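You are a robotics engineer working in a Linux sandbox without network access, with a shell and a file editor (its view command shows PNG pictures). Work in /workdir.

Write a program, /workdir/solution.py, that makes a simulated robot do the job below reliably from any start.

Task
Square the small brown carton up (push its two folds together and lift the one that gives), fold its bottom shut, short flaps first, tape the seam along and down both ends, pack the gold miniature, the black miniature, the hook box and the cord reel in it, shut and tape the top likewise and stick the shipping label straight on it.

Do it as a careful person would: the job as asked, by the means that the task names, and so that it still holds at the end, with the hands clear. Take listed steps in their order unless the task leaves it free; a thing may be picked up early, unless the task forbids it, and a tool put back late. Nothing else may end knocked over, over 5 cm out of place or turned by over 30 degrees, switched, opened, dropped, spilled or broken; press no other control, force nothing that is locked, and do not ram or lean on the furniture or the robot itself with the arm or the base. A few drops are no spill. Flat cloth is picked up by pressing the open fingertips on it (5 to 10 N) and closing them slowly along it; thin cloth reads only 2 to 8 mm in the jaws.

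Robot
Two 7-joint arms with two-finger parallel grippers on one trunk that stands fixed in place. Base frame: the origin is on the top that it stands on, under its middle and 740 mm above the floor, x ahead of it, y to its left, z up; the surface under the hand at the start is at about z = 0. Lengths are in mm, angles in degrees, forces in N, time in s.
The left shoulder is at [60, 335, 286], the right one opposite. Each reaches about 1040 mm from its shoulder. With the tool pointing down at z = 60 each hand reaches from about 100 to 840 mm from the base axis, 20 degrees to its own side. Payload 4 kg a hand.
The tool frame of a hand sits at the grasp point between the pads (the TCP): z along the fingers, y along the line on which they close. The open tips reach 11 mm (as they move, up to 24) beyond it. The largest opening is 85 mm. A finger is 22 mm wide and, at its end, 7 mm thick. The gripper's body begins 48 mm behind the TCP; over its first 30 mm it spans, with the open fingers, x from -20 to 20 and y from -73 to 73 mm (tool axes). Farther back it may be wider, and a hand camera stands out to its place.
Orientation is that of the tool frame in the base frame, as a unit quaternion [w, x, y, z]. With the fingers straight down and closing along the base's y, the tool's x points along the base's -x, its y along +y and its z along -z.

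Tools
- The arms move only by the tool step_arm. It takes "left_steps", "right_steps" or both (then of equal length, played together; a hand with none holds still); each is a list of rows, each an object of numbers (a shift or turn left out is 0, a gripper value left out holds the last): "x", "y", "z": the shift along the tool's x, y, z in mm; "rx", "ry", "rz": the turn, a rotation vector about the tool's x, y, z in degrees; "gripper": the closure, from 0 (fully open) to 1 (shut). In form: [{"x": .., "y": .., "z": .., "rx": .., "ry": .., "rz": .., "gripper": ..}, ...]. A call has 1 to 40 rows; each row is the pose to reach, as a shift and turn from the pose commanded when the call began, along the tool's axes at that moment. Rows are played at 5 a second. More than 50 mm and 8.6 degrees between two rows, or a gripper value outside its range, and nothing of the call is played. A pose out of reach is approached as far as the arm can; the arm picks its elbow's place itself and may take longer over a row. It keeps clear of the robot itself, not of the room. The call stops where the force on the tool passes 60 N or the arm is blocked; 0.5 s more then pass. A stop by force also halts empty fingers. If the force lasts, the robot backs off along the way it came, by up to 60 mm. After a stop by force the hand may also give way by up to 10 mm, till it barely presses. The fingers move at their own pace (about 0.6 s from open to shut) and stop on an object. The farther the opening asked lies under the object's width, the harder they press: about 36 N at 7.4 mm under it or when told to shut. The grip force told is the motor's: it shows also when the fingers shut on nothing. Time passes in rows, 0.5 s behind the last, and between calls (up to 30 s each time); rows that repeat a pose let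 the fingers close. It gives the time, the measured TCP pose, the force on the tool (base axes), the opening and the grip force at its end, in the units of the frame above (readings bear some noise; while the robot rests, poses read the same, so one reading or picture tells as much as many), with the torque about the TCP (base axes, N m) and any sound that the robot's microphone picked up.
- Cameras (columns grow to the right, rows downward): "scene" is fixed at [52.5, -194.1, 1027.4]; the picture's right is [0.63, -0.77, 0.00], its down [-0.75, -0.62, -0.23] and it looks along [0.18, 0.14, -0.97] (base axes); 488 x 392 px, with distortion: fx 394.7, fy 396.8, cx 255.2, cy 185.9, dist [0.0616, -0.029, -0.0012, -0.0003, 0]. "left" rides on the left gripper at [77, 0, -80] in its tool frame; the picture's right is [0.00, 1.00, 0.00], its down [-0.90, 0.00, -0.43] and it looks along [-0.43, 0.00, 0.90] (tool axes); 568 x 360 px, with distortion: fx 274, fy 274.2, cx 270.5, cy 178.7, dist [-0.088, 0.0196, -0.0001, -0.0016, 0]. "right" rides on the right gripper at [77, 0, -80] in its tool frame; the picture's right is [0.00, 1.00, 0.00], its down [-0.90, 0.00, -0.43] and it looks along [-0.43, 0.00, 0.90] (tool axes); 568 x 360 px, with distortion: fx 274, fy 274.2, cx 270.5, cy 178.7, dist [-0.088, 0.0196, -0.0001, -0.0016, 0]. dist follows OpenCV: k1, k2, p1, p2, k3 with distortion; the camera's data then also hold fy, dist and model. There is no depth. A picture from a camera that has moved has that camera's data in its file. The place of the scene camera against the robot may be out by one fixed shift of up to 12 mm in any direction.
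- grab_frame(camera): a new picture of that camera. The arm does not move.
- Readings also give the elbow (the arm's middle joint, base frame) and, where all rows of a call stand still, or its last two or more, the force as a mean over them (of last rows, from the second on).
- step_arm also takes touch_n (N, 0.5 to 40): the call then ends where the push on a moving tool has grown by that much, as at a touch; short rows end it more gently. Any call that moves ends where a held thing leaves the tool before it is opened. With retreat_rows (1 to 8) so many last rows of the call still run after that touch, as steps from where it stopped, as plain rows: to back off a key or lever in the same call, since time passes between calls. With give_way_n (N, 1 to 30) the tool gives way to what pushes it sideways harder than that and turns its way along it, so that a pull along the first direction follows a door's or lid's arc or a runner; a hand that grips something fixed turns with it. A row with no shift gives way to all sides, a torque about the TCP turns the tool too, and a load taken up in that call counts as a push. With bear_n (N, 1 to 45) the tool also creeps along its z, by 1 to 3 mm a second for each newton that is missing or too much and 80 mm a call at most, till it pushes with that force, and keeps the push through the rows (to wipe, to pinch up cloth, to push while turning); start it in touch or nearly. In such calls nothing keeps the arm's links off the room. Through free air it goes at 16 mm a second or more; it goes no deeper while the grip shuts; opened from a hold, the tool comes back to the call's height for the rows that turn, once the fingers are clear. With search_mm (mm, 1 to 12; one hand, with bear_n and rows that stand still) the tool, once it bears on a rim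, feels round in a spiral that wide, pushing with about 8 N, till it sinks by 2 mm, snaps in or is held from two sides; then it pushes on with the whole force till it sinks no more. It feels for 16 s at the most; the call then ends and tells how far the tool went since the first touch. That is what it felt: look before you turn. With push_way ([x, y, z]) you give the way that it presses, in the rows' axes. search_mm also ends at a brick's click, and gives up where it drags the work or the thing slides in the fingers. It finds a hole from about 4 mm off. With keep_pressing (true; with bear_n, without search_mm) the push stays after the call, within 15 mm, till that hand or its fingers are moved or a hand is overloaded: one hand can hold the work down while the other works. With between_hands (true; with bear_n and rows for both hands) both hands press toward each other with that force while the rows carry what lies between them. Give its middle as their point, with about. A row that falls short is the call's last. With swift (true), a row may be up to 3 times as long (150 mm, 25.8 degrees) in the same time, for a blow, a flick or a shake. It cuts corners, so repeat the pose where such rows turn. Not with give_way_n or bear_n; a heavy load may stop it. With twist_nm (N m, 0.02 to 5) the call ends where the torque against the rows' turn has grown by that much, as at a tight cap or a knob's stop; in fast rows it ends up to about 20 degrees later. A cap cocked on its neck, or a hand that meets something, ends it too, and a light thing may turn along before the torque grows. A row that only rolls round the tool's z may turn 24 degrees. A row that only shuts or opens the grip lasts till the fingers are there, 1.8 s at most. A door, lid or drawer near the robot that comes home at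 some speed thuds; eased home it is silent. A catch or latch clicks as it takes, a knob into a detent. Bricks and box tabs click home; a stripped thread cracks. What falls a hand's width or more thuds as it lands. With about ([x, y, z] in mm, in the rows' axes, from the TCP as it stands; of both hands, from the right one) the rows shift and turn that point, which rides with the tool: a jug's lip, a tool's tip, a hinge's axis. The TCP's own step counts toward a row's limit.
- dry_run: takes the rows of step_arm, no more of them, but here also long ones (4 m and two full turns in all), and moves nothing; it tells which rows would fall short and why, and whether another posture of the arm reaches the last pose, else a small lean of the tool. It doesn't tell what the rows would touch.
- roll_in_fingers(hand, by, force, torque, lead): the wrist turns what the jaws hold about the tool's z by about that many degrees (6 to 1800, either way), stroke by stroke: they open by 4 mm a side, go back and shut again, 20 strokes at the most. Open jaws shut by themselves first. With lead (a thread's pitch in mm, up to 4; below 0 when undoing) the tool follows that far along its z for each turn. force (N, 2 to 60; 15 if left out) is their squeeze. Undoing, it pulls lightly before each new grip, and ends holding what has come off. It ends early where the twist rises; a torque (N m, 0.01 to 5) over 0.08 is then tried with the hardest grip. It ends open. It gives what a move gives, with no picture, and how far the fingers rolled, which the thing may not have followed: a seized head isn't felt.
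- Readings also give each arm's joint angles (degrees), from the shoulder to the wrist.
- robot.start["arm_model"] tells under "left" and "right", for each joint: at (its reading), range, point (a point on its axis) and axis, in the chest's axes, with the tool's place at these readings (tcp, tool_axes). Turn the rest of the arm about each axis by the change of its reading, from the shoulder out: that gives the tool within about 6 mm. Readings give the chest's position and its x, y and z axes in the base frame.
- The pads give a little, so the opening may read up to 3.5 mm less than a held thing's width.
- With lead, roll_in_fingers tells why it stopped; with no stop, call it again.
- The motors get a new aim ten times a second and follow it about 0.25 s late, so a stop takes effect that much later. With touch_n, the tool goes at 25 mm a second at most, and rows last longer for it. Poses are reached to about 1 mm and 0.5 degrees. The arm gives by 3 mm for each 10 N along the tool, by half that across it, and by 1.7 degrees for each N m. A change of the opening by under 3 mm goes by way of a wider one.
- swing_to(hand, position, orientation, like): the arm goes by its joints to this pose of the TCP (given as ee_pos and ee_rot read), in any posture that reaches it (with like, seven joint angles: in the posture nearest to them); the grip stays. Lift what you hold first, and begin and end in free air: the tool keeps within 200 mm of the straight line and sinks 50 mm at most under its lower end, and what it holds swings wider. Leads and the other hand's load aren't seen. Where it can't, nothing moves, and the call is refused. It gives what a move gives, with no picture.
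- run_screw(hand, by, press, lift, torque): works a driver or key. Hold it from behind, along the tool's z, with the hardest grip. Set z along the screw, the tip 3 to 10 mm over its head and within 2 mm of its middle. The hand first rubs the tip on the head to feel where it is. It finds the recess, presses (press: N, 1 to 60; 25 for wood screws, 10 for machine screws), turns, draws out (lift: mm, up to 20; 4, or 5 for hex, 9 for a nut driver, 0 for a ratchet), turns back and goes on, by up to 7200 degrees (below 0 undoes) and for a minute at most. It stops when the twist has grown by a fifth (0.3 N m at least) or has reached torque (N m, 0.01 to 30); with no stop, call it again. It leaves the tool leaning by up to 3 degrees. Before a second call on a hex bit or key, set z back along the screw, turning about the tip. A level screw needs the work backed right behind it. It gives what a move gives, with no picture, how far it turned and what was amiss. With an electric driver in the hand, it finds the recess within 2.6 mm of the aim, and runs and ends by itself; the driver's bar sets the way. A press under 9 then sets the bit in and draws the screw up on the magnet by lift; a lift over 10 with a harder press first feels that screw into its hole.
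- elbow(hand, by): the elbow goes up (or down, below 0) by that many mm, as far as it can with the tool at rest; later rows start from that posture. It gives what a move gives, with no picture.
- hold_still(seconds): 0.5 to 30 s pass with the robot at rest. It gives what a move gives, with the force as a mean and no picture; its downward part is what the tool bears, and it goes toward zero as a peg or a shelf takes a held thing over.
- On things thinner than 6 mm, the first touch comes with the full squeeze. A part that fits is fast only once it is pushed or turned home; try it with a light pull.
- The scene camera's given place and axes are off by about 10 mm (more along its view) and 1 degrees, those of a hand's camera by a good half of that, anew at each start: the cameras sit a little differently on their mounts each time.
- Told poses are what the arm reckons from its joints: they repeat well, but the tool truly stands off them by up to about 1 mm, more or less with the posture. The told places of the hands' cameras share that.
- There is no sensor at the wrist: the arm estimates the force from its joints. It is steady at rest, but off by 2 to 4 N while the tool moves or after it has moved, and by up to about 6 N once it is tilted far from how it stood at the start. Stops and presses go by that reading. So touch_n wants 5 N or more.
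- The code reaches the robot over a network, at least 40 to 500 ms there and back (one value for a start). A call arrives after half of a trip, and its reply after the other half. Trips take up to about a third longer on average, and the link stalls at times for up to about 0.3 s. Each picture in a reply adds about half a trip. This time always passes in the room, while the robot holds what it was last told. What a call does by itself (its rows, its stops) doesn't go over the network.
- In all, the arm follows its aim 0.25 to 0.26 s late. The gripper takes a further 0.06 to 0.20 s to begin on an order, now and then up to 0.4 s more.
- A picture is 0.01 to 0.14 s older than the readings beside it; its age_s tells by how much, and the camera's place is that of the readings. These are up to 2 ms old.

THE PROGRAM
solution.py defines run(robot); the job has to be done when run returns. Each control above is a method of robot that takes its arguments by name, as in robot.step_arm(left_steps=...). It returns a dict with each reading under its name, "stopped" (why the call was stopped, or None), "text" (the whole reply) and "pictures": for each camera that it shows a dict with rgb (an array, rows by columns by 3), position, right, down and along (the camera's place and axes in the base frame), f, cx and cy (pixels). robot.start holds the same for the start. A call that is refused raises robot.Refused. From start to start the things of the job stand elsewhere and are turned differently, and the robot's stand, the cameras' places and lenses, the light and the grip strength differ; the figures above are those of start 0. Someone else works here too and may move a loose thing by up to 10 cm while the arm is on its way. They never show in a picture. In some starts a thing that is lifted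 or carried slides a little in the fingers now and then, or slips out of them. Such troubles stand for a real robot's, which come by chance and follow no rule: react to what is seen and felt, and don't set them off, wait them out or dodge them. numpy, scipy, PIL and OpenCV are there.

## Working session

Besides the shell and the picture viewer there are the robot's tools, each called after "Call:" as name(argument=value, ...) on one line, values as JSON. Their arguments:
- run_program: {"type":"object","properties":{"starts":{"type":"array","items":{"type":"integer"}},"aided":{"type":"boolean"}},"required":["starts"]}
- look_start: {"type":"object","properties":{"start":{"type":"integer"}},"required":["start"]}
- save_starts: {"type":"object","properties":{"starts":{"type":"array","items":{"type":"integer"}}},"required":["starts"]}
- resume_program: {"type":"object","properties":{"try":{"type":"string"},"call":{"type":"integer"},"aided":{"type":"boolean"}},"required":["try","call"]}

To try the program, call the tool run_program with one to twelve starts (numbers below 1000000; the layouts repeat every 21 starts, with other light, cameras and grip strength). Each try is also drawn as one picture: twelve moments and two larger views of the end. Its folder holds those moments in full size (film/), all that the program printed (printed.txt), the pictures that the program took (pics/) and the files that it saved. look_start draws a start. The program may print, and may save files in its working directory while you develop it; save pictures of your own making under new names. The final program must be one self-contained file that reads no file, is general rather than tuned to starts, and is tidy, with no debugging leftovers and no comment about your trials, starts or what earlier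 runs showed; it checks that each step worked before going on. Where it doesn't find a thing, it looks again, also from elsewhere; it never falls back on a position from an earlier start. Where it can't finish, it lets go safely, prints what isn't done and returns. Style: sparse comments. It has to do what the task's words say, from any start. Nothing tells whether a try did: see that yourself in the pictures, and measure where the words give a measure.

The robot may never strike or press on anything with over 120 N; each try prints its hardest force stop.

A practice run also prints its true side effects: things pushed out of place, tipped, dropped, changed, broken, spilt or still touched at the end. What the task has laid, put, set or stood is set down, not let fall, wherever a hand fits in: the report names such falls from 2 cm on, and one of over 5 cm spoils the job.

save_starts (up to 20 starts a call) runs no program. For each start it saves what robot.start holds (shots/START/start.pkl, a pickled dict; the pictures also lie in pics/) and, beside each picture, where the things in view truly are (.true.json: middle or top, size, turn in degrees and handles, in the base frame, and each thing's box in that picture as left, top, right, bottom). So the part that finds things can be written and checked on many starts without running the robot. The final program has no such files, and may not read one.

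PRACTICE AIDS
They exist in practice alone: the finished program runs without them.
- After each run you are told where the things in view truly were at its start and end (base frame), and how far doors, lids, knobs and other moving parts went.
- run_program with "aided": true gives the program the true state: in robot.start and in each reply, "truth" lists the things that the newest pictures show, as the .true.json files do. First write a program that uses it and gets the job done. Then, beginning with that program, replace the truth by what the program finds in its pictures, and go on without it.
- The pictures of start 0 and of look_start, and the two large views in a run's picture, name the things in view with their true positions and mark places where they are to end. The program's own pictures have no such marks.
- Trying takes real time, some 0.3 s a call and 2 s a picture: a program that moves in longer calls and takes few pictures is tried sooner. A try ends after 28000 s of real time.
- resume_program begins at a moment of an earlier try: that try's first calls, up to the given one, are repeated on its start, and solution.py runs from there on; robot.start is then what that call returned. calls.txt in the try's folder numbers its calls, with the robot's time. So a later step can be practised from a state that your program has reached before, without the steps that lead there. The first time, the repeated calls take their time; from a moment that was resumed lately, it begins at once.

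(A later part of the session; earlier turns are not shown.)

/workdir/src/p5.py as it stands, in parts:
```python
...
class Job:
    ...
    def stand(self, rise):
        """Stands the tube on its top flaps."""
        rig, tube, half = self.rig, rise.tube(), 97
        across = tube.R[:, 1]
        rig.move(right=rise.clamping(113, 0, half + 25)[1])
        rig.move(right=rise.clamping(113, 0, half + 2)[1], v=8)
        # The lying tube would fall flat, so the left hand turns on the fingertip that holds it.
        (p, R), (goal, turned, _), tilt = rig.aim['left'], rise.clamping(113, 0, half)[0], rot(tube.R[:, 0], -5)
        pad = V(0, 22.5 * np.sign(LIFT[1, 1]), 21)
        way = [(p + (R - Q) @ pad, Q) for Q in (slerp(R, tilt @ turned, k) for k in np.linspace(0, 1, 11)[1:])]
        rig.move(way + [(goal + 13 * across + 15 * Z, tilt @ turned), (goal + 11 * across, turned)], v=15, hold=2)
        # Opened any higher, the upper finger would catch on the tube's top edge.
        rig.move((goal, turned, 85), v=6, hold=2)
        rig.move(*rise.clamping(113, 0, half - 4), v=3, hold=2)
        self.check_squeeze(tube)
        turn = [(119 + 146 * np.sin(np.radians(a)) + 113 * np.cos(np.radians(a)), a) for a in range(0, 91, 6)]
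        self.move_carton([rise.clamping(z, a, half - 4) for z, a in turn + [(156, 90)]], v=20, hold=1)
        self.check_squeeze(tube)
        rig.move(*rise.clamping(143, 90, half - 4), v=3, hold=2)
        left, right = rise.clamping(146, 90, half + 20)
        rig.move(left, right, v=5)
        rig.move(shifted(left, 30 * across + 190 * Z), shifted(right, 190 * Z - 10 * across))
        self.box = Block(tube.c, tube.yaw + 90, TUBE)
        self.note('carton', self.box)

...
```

```bash
cd /workdir && cp /tmp/solution_074.py solution.py; for d in runs/079_*; do echo $d; grep -A1 "stand:" $d/log.txt | grep -v '^--' | cut -c1-150 | sed -n 3,16p; tail -2 $d/log.txt | cut -c1-150; done
```

```text
runs/079_start133
65 176s stand:1356 r [165 -184 179] d [-0.2 -0.3 0.] F [2 1 3] w 0.0
66 183s stand:1361 l [231 44 164] d [0.2 0.6 -0.9] F [1 3 4] w 46.5
T W=97 body[250,19,113]/72/97 in[178,-58,100]/72
67 184s stand:1363 l [228 34 164] d [0.7 1.1 -1.] F [1 6 2] w 86.0
T W=96 body[250,18,113]/72/96 in[177,-60,103]/72
68 186s stand:1364 l [228 33 164] d [2.5 4.1 -1.2] F [2 13 2] w 86.5
68 186s stand:1364 r [166 -182 179] d [-1.5 -3.7 0.8] F [-2 -10 5] w 0.0
T W=92 body[250,17,114]/71/93 in[177,-61,109]/71
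70 194s stand:1369 l [306 10 175] d [3.3 4.2 0.5] F [5 10 9] w 87.9
70 194s stand:1369 r [242 -208 186] d [-0.5 -3.2 1.5] F [0 -7 8] w 0.0
T W=89 bT=3 body[250,15,146]/161/90 in[219,-77,191]/161
72 197s stand:1371 l [310 28 178] d [0.1 0.2 0.4] F [-2 -3 2] w 85.1
72 197s stand:1371 r [235 -227 187] d [0.7 0.2 -0.4] F [2 3 1] w 0.0
T W=89 body[250,13,147]/161/90 in[218,-78,191]/161
note carton [241.4 -98.6 0.] -0.1 [197. 228. 291.]
== finished
runs/079_start136
66 177s stand:1356 r [193 -187 178] d [-0.1 -0.3 0.3] F [-3 -2 -2] w 0.0
T W=98 body[304,6,113]/65/98 in[222,-62,100]/65
67 184s stand:1361 l [286 32 164] d [0.1 0.5 -1.1] F [0 6 2] w 45.9
T W=97 body[301,8,113]/66/97 in[221,-61,100]/66
68 185s stand:1363 l [282 22 163] d [0.2 0.4 -1.6] F [1 6 1] w 85.7
T W=91 body[299,2,114]/65/91 in[218,-67,111]/65
69 187s stand:1364 l [283 23 163] d [3.1 4.5 -2.2] F [5 16 2] w 86.7
69 187s stand:1364 r [193 -184 179] d [-2.6 -2.7 0.6] F [-8 -11 -1] w 0.0
T W=91 body[300,3,114]/65/91 in[219,-66,112]/65
71 196s stand:1369 l [357 -10 174] d [4.6 4.6 -0.8] F [5 13 5] w 86.7
71 196s stand:1369 r [266 -219 187] d [-0.8 -2.4 2.7] F [-4 -9 5] w 0.0
T W=88 bT=3 body[303,0,146]/156/90 in[263,-89,191]/156
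73 198s stand:1371 l [362 8 179] d [-0.8 0.6 0.8] F [-1 3 2] w 85.3
73 198s stand:1371 r [257 -239 187] d [0.1 -1. -0.5] F [-2 3 -1] w 0.0
note carton [227.4 -102.7 0.] 0.7 [197. 228. 291.]
== finished
runs/079_start137
T W=95 body[287,30,113]/62/95 in[201,-32,106]/62
65 176s stand:1361 l [270 57 166] d [0.5 1.6 0.9] F [1 0 2] w 46.0
T W=94 body[266,38,113]/66/94 in[186,-33,107]/66
66 178s stand:1363 l [265 47 168] d [0.9 1.1 3.3] F [2 2 9] w 85.2
T W=93 body[266,36,113]/66/93 in[186,-34,108]/66
67 179s stand:1364 l [265 47 169] d [3.3 4.6 3.8] F [6 12 12] w 86.1
67 179s stand:1364 r [163 -152 179] d [-3.1 -3.5 1.1] F [-6 -16 -1] w 0.0
T W=92 body[267,37,114]/68/92 in[186,-33,110]/68
69 188s stand:1369 l [336 8 176] d [3.9 3.8 0.6] F [4 6 2] w 87.2
69 188s stand:1369 r [233 -192 185] d [-1.7 -1.9 1.6] F [-3 -9 3] w 0.0
T W=88 bT=3 body[280,27,162]/150/95 in[230,-60,198]/150
71 190s stand:1371 l [345 25 178] d [0.3 0.5 0.1] F [0 -1 0] w 84.8
71 190s stand:1371 r [222 -210 186] d [-0.4 0.4 -0.2] F [2 -1 -3] w 0.0
T W=87 body[283,22,147]/149/90 in[234,-61,191]/149
note carton [236.5 -95.9 0.] 0.2 [197. 228. 291.]
== finished
runs/079_start150
65 196s stand:1361 l [235 60 164] d [0.6 1.4 -0.9] F [3 -2 0] w 45.0
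T W=94 body[254,31,113]/69/95 in[178,-43,106]/69
66 198s stand:1363 l [232 50 165] d [1.5 1.4 -0.4] F [5 -2 2] w 84.3
T W=92 body[254,29,114]/69/92 gold miniature[232,100,51]/-180/3 in[178,-46,110]/69
67 200s stand:1364 l [232 49 165] d [2.7 4.7 -0.1] F [7 9 4] w 85.6
67 200s stand:1364 r [164 -166 179] d [-2.2 -3.9 0.3] F [-2 -12 0] w 0.0
T W=90 body[254,28,114]/73/90 gold miniature[232,100,51]/-180/2 in[177,-46,113]/73
69 208s stand:1369 l [309 24 176] d [4.1 4.9 1.6] F [8 8 7] w 85.9
69 208s stand:1369 r [240 -193 186] d [-1.4 -3.1 1.8] F [-1 -10 5] w 0.0
T W=88 body[256,28,146]/160/90 in[223,-63,191]/160
70 210s stand:1371 l [314 44 177] d [0.4 1.7 -0.9] F [2 -4 -1] w 84.9
70 210s stand:1371 r [232 -213 188] d [-0.1 -0.6 0.] F [2 0 -2] w 0.0
T W=88 body[256,28,147]/160/90 in[223,-63,191]/160
71 212s stand:1372 l [323 71 367] d [-0.4 0.8 -0.9] F [3 -3 -2] w 84.9
note carton [234.5 -103.2 0.] 0.3 [197. 228. 291.]
== finished
```

```bash
cd /workdir && sed -i 's/(goal + 11 \* across, turned)\], v=15, hold=2)/(goal + 11 * across + 6 * Z, turned)], v=15, hold=2)/' src/p5.py && python3 dev/build.py final && cp solution.py /tmp/solution_080.py && python3 -c "import solution" && rm -rf __pycache__; diff /tmp/solution_074.py solution.py
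```

```text
1361c1361,1363
<         rig.move(way + [(goal + 13 * across + 15 * Z, tilt @ turned), (goal, turned, 85)], v=15, hold=2)
---
>         rig.move(way + [(goal + 13 * across + 15 * Z, tilt @ turned), (goal + 11 * across + 6 * Z, turned)], v=15, hold=2)
>         # Opened any higher, the upper finger would catch on the tube's top edge.
>         rig.move((goal, turned, 85), v=6, hold=2)
```

Call:
run_program(starts=[171,158,154,140,141,142,143,144,146,148,149,151])

```text
start 171: the program ran to its end; ended at 1280 s after 414 calls; force stops 0; side effects: none; picture: runs/080_start171/film.png
truly, at the start (base frame, mm): small brown carton middle [164.0, -89.0, 2.0], turned -121.0 degrees; gold miniature middle [233.0, 102.0, 51.0], turned -180.0 degrees; small brown carton inside top [126.0, -66.0, 99.0], turned -121.0 degrees; black miniature middle [232.0, 167.0, 51.0], turned -180.0 degrees; hook box middle [231.0, 315.0, 24.0], turned -180.0 degrees; cord reel middle [232.0, 236.0, 30.0], turned -180.0 degrees; shipping label middle [323.0, -329.0, 75.0], turned -88.0 degrees; order board middle [232.0, 212.0, 6.0], turned -180.0 degrees; blue team shirt middle [654.0, 220.0, 31.0], its own corners (two of the hem, then the upper outer ends) [[686.0, 232.0, 9.0], [660.0, 238.0, 1.0], [596.0, 307.0, 1.0], [681.0, 121.0, 2.0]], the middle of its top edge [610.0, 204.0, 2.0], 21% lying open; carton leaflet middle [575.0, -177.0, 133.0], turned -82.0 degrees; small brown carton left top flap middle [253.0, -125.0, 9.0], turned to 0.0 degrees (shut 90.0, open 0.0); label feeder middle [349.0, -328.0, 38.0], turned -88.0 degrees; small brown carton front top flap middle [249.0, -140.0, 2.0], turned to 0.0 degrees (shut 90.0, open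 0.0); small brown carton left wall middle [172.0, -76.0, 9.0], turned to 2.0 degrees (shut 90.0, open 0.0)
truly, at the end (base frame, mm): small brown carton middle [138.0, -94.0, 52.0], turned 88.0 degrees; shipping label middle [188.0, -101.0, 105.0], turned 179.0 degrees; small brown carton left top flap middle [231.0, -158.0, 99.0], turned to 89.8 degrees (shut 90.0, open 0.0); small brown carton left wall middle [232.0, -206.0, 52.0], turned to 88.0 degrees (shut 90.0, open 0.0); small brown carton back top flap middle [284.0, -93.0, 103.0], turned to 89.9 degrees (shut 90.0, open 0.0); small brown carton front top flap middle [186.0, -96.0, 103.0], turned to 90.1 degrees (shut 90.0, open 0.0); label feeder middle [349.0, -328.0, 38.0], turned -88.0 degrees; small brown carton back wall middle [332.0, -94.0, 52.0], turned to 92.0 degrees (shut 90.0, open 0.0); small brown carton right top flap middle [238.0, -31.0, 99.0], turned to 89.8 degrees (shut 90.0, open 0.0); small brown carton right wall middle [238.0, 18.0, 52.0], turned to 88.0 degrees (shut 90.0, open 0.0); carton leaflet middle [575.0, -177.0, 133.0], turned -82.0 degrees; red tape gun middle [147.0, -526.0, 29.0], turned -5.0 degrees; order board middle [232.0, 212.0, 6.0], turned -180.0 degrees
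truly, parts that move: small brown carton left top flap turns from 90 (shut) to 0 (open) degrees: 0 at the start, 0 to 94 on the way, 89.8 at the end; small brown carton front top flap turns from 90 (shut) to 0 (open) degrees: 0 at the start, -0.1 to 90.3 on the way, 90.1 at the end; small brown carton left wall turns from 90 (shut) to 0 (open) degrees: 2 at the start, 2 to 134.2 on the way, 88 at the end; small brown carton back top flap turns from 90 (shut) to 0 (open) degrees: 0 at the start, -4.9 to 90.2 on the way, 89.9 at the end; small brown carton back wall turns from 90 (shut) to 0 (open) degrees: 178 at the start, 45.8 to 178 on the way, 92 at the end; small brown carton left bottom flap turns from 90 (shut) to 0 (open) degrees: 0 at the start, 0 to 94.3 on the way, 89.8 at the end; small brown carton front bottom flap turns from 90 (shut) to 0 (open) degrees: 0 at the start, -5.9 to 90.2 on the way, 90 at the end; small brown carton back bottom flap turns from 90 (shut) to 0 (open) degrees: 0 at the start, -1.1 to 90.3 on the way, 90 at the end

start 158: the program ran to its end; ended at 1165 s after 397 calls; force stops 0; side effects: none; picture: runs/080_start158/film.png
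truly, at the start (base frame, mm): gold miniature middle [305.0, 86.0, 51.0], turned 172.0 degrees; small brown carton inside top [111.0, -27.0, 99.0], turned -96.0 degrees; black miniature middle [314.0, 150.0, 51.0], turned 172.0 degrees; hook box middle [334.0, 297.0, 24.0], turned 172.0 degrees; cord reel middle [323.0, 219.0, 30.0], turned 172.0 degrees; shipping label middle [329.0, -326.0, 75.0], turned -84.0 degrees; carton leaflet middle [536.0, -96.0, 133.0], turned -90.0 degrees; blue team shirt middle [654.0, 220.0, 31.0], its own corners (two of the hem, then the upper outer ends) [[686.0, 232.0, 9.0], [660.0, 238.0, 1.0], [596.0, 307.0, 1.0], [681.0, 121.0, 2.0]], the middle of its top edge [610.0, 204.0, 2.0], 21% lying open; order board middle [320.0, 195.0, 6.0], turned 172.0 degrees; small brown carton left top flap middle [251.0, -27.0, 9.0], turned to 0.0 degrees (shut 90.0, open 0.0); small brown carton front top flap middle [253.0, -42.0, 2.0], turned to 0.0 degrees (shut 90.0, open 0.0); label feeder middle [355.0, -323.0, 38.0], turned -84.0 degrees; small brown carton back top flap middle [233.0, -231.0, 12.0], turned to 0.0 degrees (shut 90.0, open 0.0); small brown carton left wall middle [157.0, -17.0, 9.0], turned to 2.0 degrees (shut 90.0, open 0.0)
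truly, at the end (base frame, mm): small brown carton middle [136.0, -101.0, 52.0], turned 88.0 degrees; shipping label middle [184.0, -104.0, 105.0], turned 179.0 degrees; small brown carton left top flap middle [229.0, -164.0, 99.0], turned to 89.8 degrees (shut 90.0, open 0.0); small brown carton left wall middle [230.0, -212.0, 52.0], turned to 88.0 degrees (shut 90.0, open 0.0); small brown carton back top flap middle [281.0, -99.0, 103.0], turned to 89.9 degrees (shut 90.0, open 0.0); small brown carton front top flap middle [184.0, -102.0, 103.0], turned to 90.0 degrees (shut 90.0, open 0.0); label feeder middle [355.0, -323.0, 38.0], turned -84.0 degrees; small brown carton back wall middle [330.0, -100.0, 52.0], turned to 92.0 degrees (shut 90.0, open 0.0); small brown carton right top flap middle [236.0, -37.0, 99.0], turned to 89.8 degrees (shut 90.0, open 0.0); red tape gun middle [139.0, -483.0, 29.0], turned 3.0 degrees; small brown carton right wall middle [236.0, 11.0, 52.0], turned to 88.0 degrees (shut 90.0, open 0.0); carton leaflet middle [536.0, -96.0, 133.0], turned -90.0 degrees; order board middle [320.0, 195.0, 6.0], turned 172.0 degrees
truly, parts that move: small brown carton left top flap turns from 90 (shut) to 0 (open) degrees: 0 at the start, 0 to 93.4 on the way, 89.8 at the end; small brown carton front top flap turns from 90 (shut) to 0 (open) degrees: 0 at the start, 0 to 90.2 on the way, 90 at the end; small brown carton back top flap turns from 90 (shut) to 0 (open) degrees: 0 at the start, -4.4 to 90.2 on the way, 89.9 at the end; small brown carton left wall turns from 90 (shut) to 0 (open) degrees: 2 at the start, 2 to 133.6 on the way, 88 at the end; small brown carton back wall turns from 90 (shut) to 0 (open) degrees: 178 at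 the start, 46.4 to 178 on the way, 92 at the end; small brown carton left bottom flap turns from 90 (shut) to 0 (open) degrees: 0 at the start, -0.4 to 94 on the way, 89.8 at the end; small brown carton front bottom flap turns from 90 (shut) to 0 (open) degrees: 0 at the start, -4.4 to 90.2 on the way, 90 at the end; small brown carton back bottom flap turns from 90 (shut) to 0 (open) degrees: 0 at the start, -1.5 to 90.3 on the way, 90 at the end

start 154: the program ran to its end; ended at 1179 s after 415 calls; force stops 0; side effects: none; picture: runs/080_start154/film.png
truly, at the start (base frame, mm): gold miniature middle [373.0, 191.0, 51.0], turned -75.0 degrees; small brown carton inside top [126.0, -108.0, 99.0], turned -101.0 degrees; black miniature middle [310.0, 175.0, 51.0], turned -75.0 degrees; hook box middle [167.0, 138.0, 24.0], turned -75.0 degrees; cord reel middle [243.0, 158.0, 30.0], turned -75.0 degrees; shipping label middle [338.0, -343.0, 75.0], turned -92.0 degrees; carton leaflet middle [564.0, -176.0, 133.0], turned -87.0 degrees; label feeder middle [364.0, -344.0, 38.0], turned -92.0 degrees; order board middle [266.0, 164.0, 6.0], turned -75.0 degrees; blue team shirt middle [654.0, 221.0, 31.0], its own corners (two of the hem, then the upper outer ends) [[686.0, 232.0, 9.0], [660.0, 239.0, 1.0], [596.0, 307.0, 1.0], [681.0, 121.0, 2.0]], the middle of its top edge [610.0, 204.0, 2.0], 21% lying open; small brown carton left top flap middle [265.0, -119.0, 9.0], turned to 0.0 degrees (shut 90.0, open 0.0); small brown carton front top flap middle [266.0, -135.0, 2.0], turned to 0.0 degrees (shut 90.0, open 0.0); small brown carton back top flap middle [231.0, -321.0, 12.0], turned to 0.0 degrees (shut 90.0, open 0.0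); small brown carton left wall middle [172.0, -102.0, 9.0], turned to 2.0 degrees (shut 90.0, open 0.0)
truly, at the end (base frame, mm): small brown carton middle [144.0, -98.0, 52.0], turned 88.0 degrees; shipping label middle [194.0, -98.0, 105.0], turned 178.0 degrees; small brown carton left top flap middle [237.0, -163.0, 99.0], turned to 89.8 degrees (shut 90.0, open 0.0); small brown carton left wall middle [237.0, -211.0, 52.0], turned to 88.4 degrees (shut 90.0, open 0.0); small brown carton back top flap middle [289.0, -98.0, 103.0], turned to 90.0 degrees (shut 90.0, open 0.0); small brown carton front top flap middle [192.0, -100.0, 103.0], turned to 90.1 degrees (shut 90.0, open 0.0); label feeder middle [364.0, -344.0, 38.0], turned -92.0 degrees; small brown carton back wall middle [337.0, -100.0, 52.0], turned to 91.6 degrees (shut 90.0, open 0.0); small brown carton right top flap middle [244.0, -35.0, 99.0], turned to 89.8 degrees (shut 90.0, open 0.0); carton leaflet middle [564.0, -176.0, 133.0], turned -87.0 degrees; small brown carton right wall middle [245.0, 13.0, 52.0], turned to 88.4 degrees (shut 90.0, open 0.0); red tape gun middle [126.0, -514.0, 29.0], turned 0.0 degrees; order board middle [266.0, 164.0, 6.0], turned -75.0 degrees
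truly, parts that move: small brown carton left top flap turns from 90 (shut) to 0 (open) degrees: 0 at the start, 0 to 93.9 on the way, 89.8 at the end; small brown carton front top flap turns from 90 (shut) to 0 (open) degrees: 0 at the start, 0 to 90.3 on the way, 90.1 at the end; small brown carton back top flap turns from 90 (shut) to 0 (open) degrees: 0 at the start, -5.1 to 90.2 on the way, 90 at the end; small brown carton left wall turns from 90 (shut) to 0 (open) degrees: 2 at the start, 2 to 132.2 on the way, 88.4 at the end; small brown carton back wall turns from 90 (shut) to 0 (open) degrees: 178 at the start, 47.8 to 178 on the way, 91.6 at the end; small brown carton back bottom flap turns from 90 (shut) to 0 (open) degrees: 0 at the start, 0 to 90.2 on the way, 90 at the end; small brown carton left bottom flap turns from 90 (shut) to 0 (open) degrees: 0 at the start, 0 to 93.9 on the way, 89.8 at the end; small brown carton front bottom flap turns from 90 (shut) to 0 (open) degrees: 0 at the start, -5.2 to 90.2 on the way, 90 at the end

start 140: the program ran to its end; ended at 1199 s after 428 calls; force stops 0; side effects: none; picture: runs/080_start140/film.png
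truly, at the start (base frame, mm): gold miniature middle [329.0, 178.0, 51.0], turned -95.0 degrees; small brown carton inside top [114.0, -38.0, 99.0], turned -104.0 degrees; black miniature middle [264.0, 183.0, 51.0], turned -95.0 degrees; hook box middle [117.0, 196.0, 24.0], turned -95.0 degrees; cord reel middle [195.0, 189.0, 30.0], turned -95.0 degrees; shipping label middle [320.0, -266.0, 75.0], turned -93.0 degrees; carton leaflet middle [570.0, -52.0, 133.0], turned -90.0 degrees; order board middle [219.0, 187.0, 6.0], turned -95.0 degrees; label feeder middle [346.0, -267.0, 38.0], turned -93.0 degrees; blue team shirt middle [654.0, 271.0, 31.0], its own corners (two of the hem, then the upper outer ends) [[686.0, 282.0, 9.0], [660.0, 289.0, 1.0], [596.0, 357.0, 1.0], [681.0, 171.0, 2.0]], the middle of its top edge [610.0, 254.0, 2.0], 21% lying open; small brown carton left top flap middle [253.0, -56.0, 9.0], turned to 0.0 degrees (shut 90.0, open 0.0); small brown carton front top flap middle [253.0, -72.0, 2.0], turned to 0.0 degrees (shut 90.0, open 0.0)
truly, at the end (base frame, mm): small brown carton middle [135.0, -71.0, 52.0], turned 89.0 degrees; shipping label middle [187.0, -69.0, 105.0], turned 180.0 degrees; small brown carton left top flap middle [229.0, -134.0, 99.0], turned to 89.8 degrees (shut 90.0, open 0.0); small brown carton left wall middle [230.0, -182.0, 52.0], turned to 88.1 degrees (shut 90.0, open 0.0); small brown carton back top flap middle [281.0, -68.0, 103.0], turned to 90.0 degrees (shut 90.0, open 0.0); small brown carton front top flap middle [183.0, -72.0, 103.0], turned to 90.1 degrees (shut 90.0, open 0.0); label feeder middle [346.0, -267.0, 38.0], turned -93.0 degrees; small brown carton back wall middle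 [329.0, -69.0, 52.0], turned to 91.9 degrees (shut 90.0, open 0.0); small brown carton right top flap middle [235.0, -6.0, 99.0], turned to 89.8 degrees (shut 90.0, open 0.0); red tape gun middle [192.0, -438.0, 29.0], turned 26.0 degrees; small brown carton right wall middle [234.0, 42.0, 52.0], turned to 88.1 degrees (shut 90.0, open 0.0); order board middle [222.0, 199.0, 6.0], turned -98.0 degrees; carton leaflet middle [570.0, -52.0, 133.0], turned -90.0 degrees
truly, parts that move: small brown carton left top flap turns from 90 (shut) to 0 (open) degrees: 0 at the start, 0 to 93.9 on the way, 89.8 at the end; small brown carton front top flap turns from 90 (shut) to 0 (open) degrees: 0 at the start, -0.5 to 90.3 on the way, 90.1 at the end; small brown carton back top flap turns from 90 (shut) to 0 (open) degrees: 0 at the start, -5.9 to 90.3 on the way, 90 at the end; small brown carton back wall turns from 90 (shut) to 0 (open) degrees: 178 at the start, 46.5 to 178 on the way, 91.9 at the end; small brown carton left wall turns from 90 (shut) to 0 (open) degrees: 2 at the start, 2 to 133.5 on the way, 88.1 at the end; small brown carton left bottom flap turns from 90 (shut) to 0 (open) degrees: 0 at the start, 0 to 94.4 on the way, 89.8 at the end; small brown carton front bottom flap turns from 90 (shut) to 0 (open) degrees: 0 at the start, -5.9 to 90.2 on the way, 90 at the end; small brown carton right top flap turns from 90 (shut) to 0 (open) degrees: -0 at the start, -0 to 94 on the way, 89.8 at the end
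the hook box isn't where it was
the cord reel isn't where it was

start 141: the program ran to its end; ended at 1186 s after 463 calls; force stops 0; side effects: none; picture: runs/080_start141/film.png
truly, at the start (base frame, mm): gold miniature middle [202.0, 111.0, 51.0], turned 152.0 degrees; small brown carton inside top [106.0, -86.0, 99.0], turned -107.0 degrees; black miniature middle [232.0, 168.0, 51.0], turned 152.0 degrees; hook box middle [301.0, 300.0, 24.0], turned 152.0 degrees; cord reel middle [264.0, 229.0, 30.0], turned 152.0 degrees; shipping label middle [329.0, -327.0, 75.0], turned -88.0 degrees; carton leaflet middle [563.0, -140.0, 133.0], turned -99.0 degrees; label feeder middle [355.0, -326.0, 38.0], turned -88.0 degrees; order board middle [253.0, 208.0, 6.0], turned 152.0 degrees; blue team shirt middle [654.0, 221.0, 31.0], its own corners (two of the hem, then the upper outer ends) [[686.0, 232.0, 9.0], [660.0, 239.0, 1.0], [596.0, 307.0, 1.0], [681.0, 121.0, 2.0]], the middle of its top edge [610.0, 204.0, 2.0], 21% lying open; small brown carton left top flap middle [244.0, -112.0, 9.0], turned to 0.0 degrees (shut 90.0, open 0.0); small brown carton front top flap middle [244.0, -127.0, 2.0], turned to 0.0 degrees (shut 90.0, open 0.0); small brown carton back top flap middle [190.0, -309.0, 12.0], turned to 0.0 degrees (shut 90.0, open 0.0)
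truly, at the end (base frame, mm): small brown carton middle [145.0, -96.0, 52.0], turned 89.0 degrees; shipping label middle [193.0, -98.0, 105.0], turned 179.0 degrees; small brown carton left top flap middle [239.0, -158.0, 99.0], turned to 89.8 degrees (shut 90.0, open 0.0); small brown carton left wall middle [240.0, -206.0, 52.0], turned to 88.0 degrees (shut 90.0, open 0.0); small brown carton back top flap middle [291.0, -92.0, 103.0], turned to 90.0 degrees (shut 90.0, open 0.0); small brown carton front top flap middle [193.0, -97.0, 103.0], turned to 90.1 degrees (shut 90.0, open 0.0); label feeder middle [355.0, -326.0, 38.0], turned -88.0 degrees; small brown carton back wall middle [339.0, -93.0, 52.0], turned to 92.0 degrees (shut 90.0, open 0.0); small brown carton right top flap middle [245.0, -31.0, 99.0], turned to 89.8 degrees (shut 90.0, open 0.0); red tape gun middle [167.0, -492.0, 29.0], turned 7.0 degrees; carton leaflet middle [563.0, -140.0, 133.0], turned -99.0 degrees; small brown carton right wall middle [244.0, 17.0, 52.0], turned to 88.0 degrees (shut 90.0, open 0.0); order board middle [253.0, 208.0, 6.0], turned 153.0 degrees
truly, parts that move: small brown carton left top flap turns from 90 (shut) to 0 (open) degrees: 0 at the start, 0 to 94.1 on the way, 89.8 at the end; small brown carton front top flap turns from 90 (shut) to 0 (open) degrees: 0 at the start, 0 to 90.3 on the way, 90.1 at the end; small brown carton back top flap turns from 90 (shut) to 0 (open) degrees: 0 at the start, -4.7 to 90.2 on the way, 90 at the end; small brown carton back wall turns from 90 (shut) to 0 (open) degrees: 178 at the start, 45.6 to 178 on the way, 92 at the end; small brown carton left wall turns from 90 (shut) to 0 (open) degrees: 2 at the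 start, 2 to 134.4 on the way, 88 at the end; small brown carton left bottom flap turns from 90 (shut) to 0 (open) degrees: 0 at the start, 0 to 94.7 on the way, 89.8 at the end; small brown carton front bottom flap turns from 90 (shut) to 0 (open) degrees: 0 at the start, -5.5 to 90.2 on the way, 90 at the end; small brown carton back bottom flap turns from 90 (shut) to 0 (open) degrees: 0 at the start, -0.7 to 90.3 on the way, 90 at the end
the carton isn't between the hands

start 142: the program ran to its end; ended at 1065 s after 400 calls; force stops 0; side effects: none; picture: runs/080_start142/film.png
truly, at the start (base frame, mm): small brown carton middle [115.0, -71.0, 2.0], turned -90.0 degrees; gold miniature middle [398.0, 312.0, 51.0], turned -15.0 degrees; small brown carton inside top [70.0, -71.0, 99.0], turned -90.0 degrees; black miniature middle [382.0, 249.0, 51.0], turned -15.0 degrees; hook box middle [344.0, 106.0, 24.0], turned -15.0 degrees; cord reel middle [364.0, 183.0, 30.0], turned -15.0 degrees; shipping label middle [339.0, -346.0, 75.0], turned -90.0 degrees; carton leaflet middle [540.0, -166.0, 133.0], turned -90.0 degrees; blue team shirt middle [654.0, 220.0, 31.0], its own corners (two of the hem, then the upper outer ends) [[686.0, 232.0, 9.0], [660.0, 238.0, 1.0], [596.0, 307.0, 1.0], [681.0, 121.0, 2.0]], the middle of its top edge [610.0, 204.0, 2.0], 21% lying open; order board middle [370.0, 206.0, 6.0], turned -15.0 degrees; label feeder middle [365.0, -346.0, 38.0], turned -90.0 degrees; small brown carton left top flap middle [210.0, -56.0, 9.0], turned to 0.0 degrees (shut 90.0, open 0.0); small brown carton front top flap middle [214.0, -71.0, 2.0], turned to 0.0 degrees (shut 90.0, open 0.0); small brown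 carton back top flap middle [214.0, -261.0, 12.0], turned to 0.0 degrees (shut 90.0, open 0.0)
truly, at the end (base frame, mm): small brown carton middle [142.0, -96.0, 52.0], turned 88.0 degrees; shipping label middle [192.0, -99.0, 105.0], turned 178.0 degrees; small brown carton left top flap middle [235.0, -160.0, 99.0], turned to 89.8 degrees (shut 90.0, open 0.0); small brown carton left wall middle [235.0, -208.0, 52.0], turned to 88.0 degrees (shut 90.0, open 0.0); small brown carton back top flap middle [288.0, -95.0, 103.0], turned to 90.0 degrees (shut 90.0, open 0.0); small brown carton front top flap middle [190.0, -98.0, 103.0], turned to 90.1 degrees (shut 90.0, open 0.0); label feeder middle [365.0, -346.0, 38.0], turned -90.0 degrees; small brown carton back wall middle [336.0, -97.0, 52.0], turned to 92.0 degrees (shut 90.0, open 0.0); small brown carton right top flap middle [243.0, -33.0, 99.0], turned to 89.8 degrees (shut 90.0, open 0.0); carton leaflet middle [540.0, -166.0, 133.0], turned -90.0 degrees; red tape gun middle [129.0, -482.0, 29.0], turned 5.0 degrees; small brown carton right wall middle [243.0, 15.0, 52.0], turned to 88.0 degrees (shut 90.0, open 0.0); order board middle [370.0, 206.0, 6.0], turned -15.0 degrees
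truly, parts that move: small brown carton left top flap turns from 90 (shut) to 0 (open) degrees: 0 at the start, 0 to 94 on the way, 89.8 at the end; small brown carton front top flap turns from 90 (shut) to 0 (open) degrees: 0 at the start, -0.2 to 90.3 on the way, 90.1 at the end; small brown carton back top flap turns from 90 (shut) to 0 (open) degrees: 0 at the start, -4.6 to 90.2 on the way, 90 at the end; small brown carton back wall turns from 90 (shut) to 0 (open) degrees: 178 at the start, 47.3 to 178 on the way, 92 at the end; small brown carton back bottom flap turns from 90 (shut) to 0 (open) degrees: 0 at the start, -1 to 90.3 on the way, 90 at the end; small brown carton left wall turns from 90 (shut) to 0 (open) degrees: 2 at the start, 2 to 132.7 on the way, 88 at the end; small brown carton right top flap turns from 90 (shut) to 0 (open) degrees: -0 at the start, -0 to 94.6 on the way, 89.8 at the end; small brown carton right wall turns from 90 (shut) to 0 (open) degrees: 2 at the start, 2 to 132.7 on the way, 88 at the end

start 143: the program ran to its end; ended at 1080 s after 397 calls; force stops 0; side effects: none; picture: runs/080_start143/film.png
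truly, at the start (base frame, mm): small brown carton middle [142.0, -98.0, 2.0], turned -104.0 degrees; gold miniature middle [376.0, 236.0, 51.0], turned -83.0 degrees; small brown carton inside top [98.0, -87.0, 99.0], turned -104.0 degrees; black miniature middle [312.0, 228.0, 51.0], turned -83.0 degrees; hook box middle [165.0, 211.0, 24.0], turned -83.0 degrees; cord reel middle [243.0, 220.0, 30.0], turned -83.0 degrees; shipping label middle [324.0, -318.0, 75.0], turned -84.0 degrees; carton leaflet middle [558.0, -111.0, 133.0], turned -93.0 degrees; label feeder middle [350.0, -315.0, 38.0], turned -84.0 degrees; small brown carton left top flap middle [237.0, -106.0, 9.0], turned to 0.0 degrees (shut 90.0, open 0.0); small brown carton front top flap middle [238.0, -122.0, 2.0], turned to 0.0 degrees (shut 90.0, open 0.0); small brown carton back top flap middle [192.0, -306.0, 12.0], turned to 0.0 degrees (shut 90.0, open 0.0); order board middle [267.0, 223.0, 6.0], turned -83.0 degrees; small brown carton left wall middle [145.0, -83.0, 9.0], turned to 2.0 degrees (shut 90.0, open 0.0)
truly, at the end (base frame, mm): small brown carton middle [133.0, -97.0, 52.0], turned 88.0 degrees; shipping label middle [183.0, -99.0, 105.0], turned 178.0 degrees; small brown carton left top flap middle [226.0, -161.0, 99.0], turned to 89.8 degrees (shut 90.0, open 0.0); small brown carton left wall middle [226.0, -209.0, 52.0], turned to 88.0 degrees (shut 90.0, open 0.0); small brown carton back top flap middle [279.0, -96.0, 103.0], turned to 89.9 degrees (shut 90.0, open 0.0); small brown carton front top flap middle [181.0, -99.0, 103.0], turned to 90.0 degrees (shut 90.0, open 0.0); label feeder middle [350.0, -315.0, 38.0], turned -84.0 degrees; small brown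 carton back wall middle [327.0, -98.0, 52.0], turned to 92.0 degrees (shut 90.0, open 0.0); small brown carton right top flap middle [234.0, -34.0, 99.0], turned to 89.8 degrees (shut 90.0, open 0.0); red tape gun middle [169.0, -493.0, 29.0], turned 6.0 degrees; small brown carton right wall middle [235.0, 14.0, 52.0], turned to 88.0 degrees (shut 90.0, open 0.0); carton leaflet middle [558.0, -111.0, 133.0], turned -93.0 degrees; order board middle [267.0, 223.0, 6.0], turned -83.0 degrees
truly, parts that move: small brown carton left top flap turns from 90 (shut) to 0 (open) degrees: 0 at the start, 0 to 94.1 on the way, 89.8 at the end; small brown carton front top flap turns from 90 (shut) to 0 (open) degrees: 0 at the start, -0.1 to 90.2 on the way, 90 at the end; small brown carton back top flap turns from 90 (shut) to 0 (open) degrees: 0 at the start, -5 to 90.2 on the way, 89.9 at the end; small brown carton left wall turns from 90 (shut) to 0 (open) degrees: 2 at the start, 2 to 135 on the way, 88 at the end; small brown carton back wall turns from 90 (shut) to 0 (open) degrees: 178 at the start, 45 to 178 on the way, 92 at the end; small brown carton left bottom flap turns from 90 (shut) to 0 (open) degrees: 0 at the start, 0 to 93.8 on the way, 89.8 at the end; small brown carton front bottom flap turns from 90 (shut) to 0 (open) degrees: 0 at the start, -5.2 to 90.2 on the way, 90 at the end; small brown carton back bottom flap turns from 90 (shut) to 0 (open) degrees: 0 at the start, -1.5 to 90.2 on the way, 90 at the end

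start 144: the program ran to its end; ended at 1032 s after 399 calls; force stops 0; side effects: none; picture: runs/080_start144/film.png
truly, at the start (base frame, mm): gold miniature middle [150.0, 155.0, 51.0], turned 93.0 degrees; small brown carton inside top [70.0, -71.0, 99.0], turned -90.0 degrees; black miniature middle [215.0, 159.0, 51.0], turned 93.0 degrees; hook box middle [363.0, 166.0, 24.0], turned 93.0 degrees; cord reel middle [284.0, 162.0, 30.0], turned 93.0 degrees; shipping label middle [339.0, -346.0, 75.0], turned -90.0 degrees; carton leaflet middle [540.0, -166.0, 133.0], turned -90.0 degrees; label feeder middle [365.0, -346.0, 38.0], turned -90.0 degrees; small brown carton back top flap middle [214.0, -261.0, 12.0], turned to 0.0 degrees (shut 90.0, open 0.0); small brown carton front top flap middle [214.0, -71.0, 2.0], turned to 0.0 degrees (shut 90.0, open 0.0); small brown carton left top flap middle [210.0, -56.0, 9.0], turned to 0.0 degrees (shut 90.0, open 0.0); order board middle [260.0, 161.0, 6.0], turned 93.0 degrees; blue team shirt middle [654.0, 221.0, 31.0], its own corners (two of the hem, then the upper outer ends) [[686.0, 232.0, 9.0], [660.0, 239.0, 1.0], [596.0, 307.0, 1.0], [681.0, 121.0, 2.0]], the middle of its top edge [610.0, 204.0, 2.0], 21% lying open; small brown carton back wall middle [115.0, -261.0, 12.0], turned to 178.0 degrees (shut 90.0, open 0.0); small brown carton left wall middle [115.0, -56.0, 9.0], turned to 2.0 degrees (shut 90.0, open 0.0)
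truly, at the end (base frame, mm): small brown carton middle [145.0, -95.0, 52.0], turned 88.0 degrees; shipping label middle [194.0, -97.0, 105.0], turned 178.0 degrees; small brown carton left top flap middle [238.0, -160.0, 99.0], turned to 89.8 degrees (shut 90.0, open 0.0); small brown carton left wall middle [238.0, -208.0, 52.0], turned to 88.3 degrees (shut 90.0, open 0.0); small brown carton back top flap middle [291.0, -95.0, 103.0], turned to 90.0 degrees (shut 90.0, open 0.0); small brown carton front top flap middle [193.0, -97.0, 103.0], turned to 90.1 degrees (shut 90.0, open 0.0); label feeder middle [365.0, -346.0, 38.0], turned -90.0 degrees; small brown carton back wall middle [339.0, -97.0, 52.0], turned to 91.7 degrees (shut 90.0, open 0.0); small brown carton right top flap middle [246.0, -32.0, 99.0], turned to 89.8 degrees (shut 90.0, open 0.0); carton leaflet middle [540.0, -166.0, 133.0], turned -90.0 degrees; red tape gun middle [127.0, -480.0, 29.0], turned 5.0 degrees; small brown carton right wall middle [247.0, 16.0, 52.0], turned to 88.3 degrees (shut 90.0, open 0.0); order board middle [260.0, 161.0, 6.0], turned 93.0 degrees
truly, parts that move: small brown carton back top flap turns from 90 (shut) to 0 (open) degrees: 0 at the start, -5.7 to 90.2 on the way, 90 at the end; small brown carton front top flap turns from 90 (shut) to 0 (open) degrees: 0 at the start, 0 to 90.2 on the way, 90.1 at the end; small brown carton left top flap turns from 90 (shut) to 0 (open) degrees: 0 at the start, 0 to 93.5 on the way, 89.8 at the end; small brown carton back wall turns from 90 (shut) to 0 (open) degrees: 178 at the start, 45.2 to 178 on the way, 91.7 at the end; small brown carton left wall turns from 90 (shut) to 0 (open) degrees: 2 at the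 start, 2 to 134.8 on the way, 88.3 at the end; small brown carton back bottom flap turns from 90 (shut) to 0 (open) degrees: 0 at the start, 0 to 90.2 on the way, 90 at the end; small brown carton right top flap turns from 90 (shut) to 0 (open) degrees: -0 at the start, -0 to 93.7 on the way, 89.8 at the end; small brown carton right wall turns from 90 (shut) to 0 (open) degrees: 2 at the start, 2 to 134.8 on the way, 88.3 at the end

start 146: the program ran to its end; ended at 1062 s after 401 calls; force stops 0; side effects: none; picture: runs/080_start146/film.png
truly, at the start (base frame, mm): gold miniature middle [451.0, 199.0, 51.0], turned -78.0 degrees; small brown carton inside top [79.0, -102.0, 99.0], turned -96.0 degrees; black miniature middle [387.0, 186.0, 51.0], turned -78.0 degrees; hook box middle [242.0, 156.0, 24.0], turned -78.0 degrees; cord reel middle [319.0, 172.0, 30.0], turned -78.0 degrees; shipping label middle [307.0, -312.0, 75.0], turned -97.0 degrees; carton leaflet middle [549.0, -187.0, 133.0], turned -96.0 degrees; label feeder middle [333.0, -315.0, 38.0], turned -97.0 degrees; order board middle [343.0, 177.0, 6.0], turned -78.0 degrees; blue team shirt middle [654.0, 221.0, 31.0], its own corners (two of the hem, then the upper outer ends) [[686.0, 232.0, 9.0], [660.0, 239.0, 1.0], [596.0, 307.0, 1.0], [681.0, 121.0, 2.0]], the middle of its top edge [610.0, 204.0, 2.0], 21% lying open; small brown carton front top flap middle [222.0, -116.0, 2.0], turned to 0.0 degrees (shut 90.0, open 0.0); small brown carton left top flap middle [220.0, -101.0, 9.0], turned to 0.0 degrees (shut 90.0, open 0.0); small brown carton back top flap middle [202.0, -305.0, 12.0], turned to 0.0 degrees (shut 90.0, open 0.0)
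truly, at the end (base frame, mm): small brown carton middle [132.0, -100.0, 52.0], turned 89.0 degrees; shipping label middle [180.0, -102.0, 105.0], turned 179.0 degrees; small brown carton left top flap middle [226.0, -163.0, 99.0], turned to 89.8 degrees (shut 90.0, open 0.0); small brown carton left wall middle [227.0, -211.0, 52.0], turned to 88.0 degrees (shut 90.0, open 0.0); small brown carton back top flap middle [277.0, -97.0, 103.0], turned to 90.0 degrees (shut 90.0, open 0.0); small brown carton front top flap middle [180.0, -101.0, 103.0], turned to 90.1 degrees (shut 90.0, open 0.0); label feeder middle [333.0, -315.0, 38.0], turned -97.0 degrees; small brown carton back wall middle [326.0, -97.0, 52.0], turned to 92.0 degrees (shut 90.0, open 0.0); small brown carton right top flap middle [231.0, -35.0, 99.0], turned to 89.8 degrees (shut 90.0, open 0.0); red tape gun middle [156.0, -472.0, 29.0], turned 10.0 degrees; carton leaflet middle [549.0, -187.0, 133.0], turned -96.0 degrees; small brown carton right wall middle [231.0, 13.0, 52.0], turned to 88.0 degrees (shut 90.0, open 0.0); order board middle [343.0, 177.0, 6.0], turned -79.0 degrees
truly, parts that move: small brown carton front top flap turns from 90 (shut) to 0 (open) degrees: 0 at the start, -0.2 to 90.3 on the way, 90.1 at the end; small brown carton left top flap turns from 90 (shut) to 0 (open) degrees: 0 at the start, 0 to 94 on the way, 89.8 at the end; small brown carton back top flap turns from 90 (shut) to 0 (open) degrees: 0 at the start, -5.3 to 90.2 on the way, 90 at the end; small brown carton back wall turns from 90 (shut) to 0 (open) degrees: 178 at the start, 45 to 178 on the way, 92 at the end; small brown carton back bottom flap turns from 90 (shut) to 0 (open) degrees: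 0 at the start, -0.9 to 90.2 on the way, 90 at the end; small brown carton left wall turns from 90 (shut) to 0 (open) degrees: 2 at the start, 2 to 135 on the way, 88 at the end; small brown carton left bottom flap turns from 90 (shut) to 0 (open) degrees: 0 at the start, 0 to 94 on the way, 89.8 at the end; small brown carton front bottom flap turns from 90 (shut) to 0 (open) degrees: 0 at the start, -4.9 to 90.3 on the way, 90 at the end

start 148: the program ran to its end; ended at 1066 s after 378 calls; force stops 0; side effects: none; picture: runs/080_start148/film.png
truly, at the start (base frame, mm): gold miniature middle [495.0, 265.0, 51.0], turned -71.0 degrees; small brown carton inside top [119.0, -57.0, 99.0], turned -99.0 degrees; black miniature middle [434.0, 243.0, 51.0], turned -71.0 degrees; hook box middle [294.0, 194.0, 24.0], turned -71.0 degrees; cord reel middle [368.0, 220.0, 30.0], turned -71.0 degrees; shipping label middle [323.0, -316.0, 75.0], turned -99.0 degrees; carton leaflet middle [578.0, -121.0, 133.0], turned -85.0 degrees; order board middle [391.0, 228.0, 6.0], turned -71.0 degrees; small brown carton left top flap middle [260.0, -64.0, 9.0], turned to 0.0 degrees (shut 90.0, open 0.0); small brown carton front top flap middle [261.0, -80.0, 2.0], turned to 0.0 degrees (shut 90.0, open 0.0); label feeder middle [349.0, -320.0, 38.0], turned -99.0 degrees; small brown carton left wall middle [166.0, -49.0, 9.0], turned to 2.0 degrees (shut 90.0, open 0.0); blue team shirt middle [654.0, 220.0, 31.0], its own corners (two of the hem, then the upper outer ends) [[686.0, 232.0, 9.0], [660.0, 238.0, 1.0], [596.0, 307.0, 1.0], [681.0, 121.0, 2.0]], the middle of its top edge [610.0, 204.0, 2.0], 21% lying open; small brown carton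 back top flap middle [231.0, -267.0, 12.0], turned to 0.0 degrees (shut 90.0, open 0.0); small brown carton back wall middle [133.0, -252.0, 12.0], turned to 178.0 degrees (shut 90.0, open 0.0)
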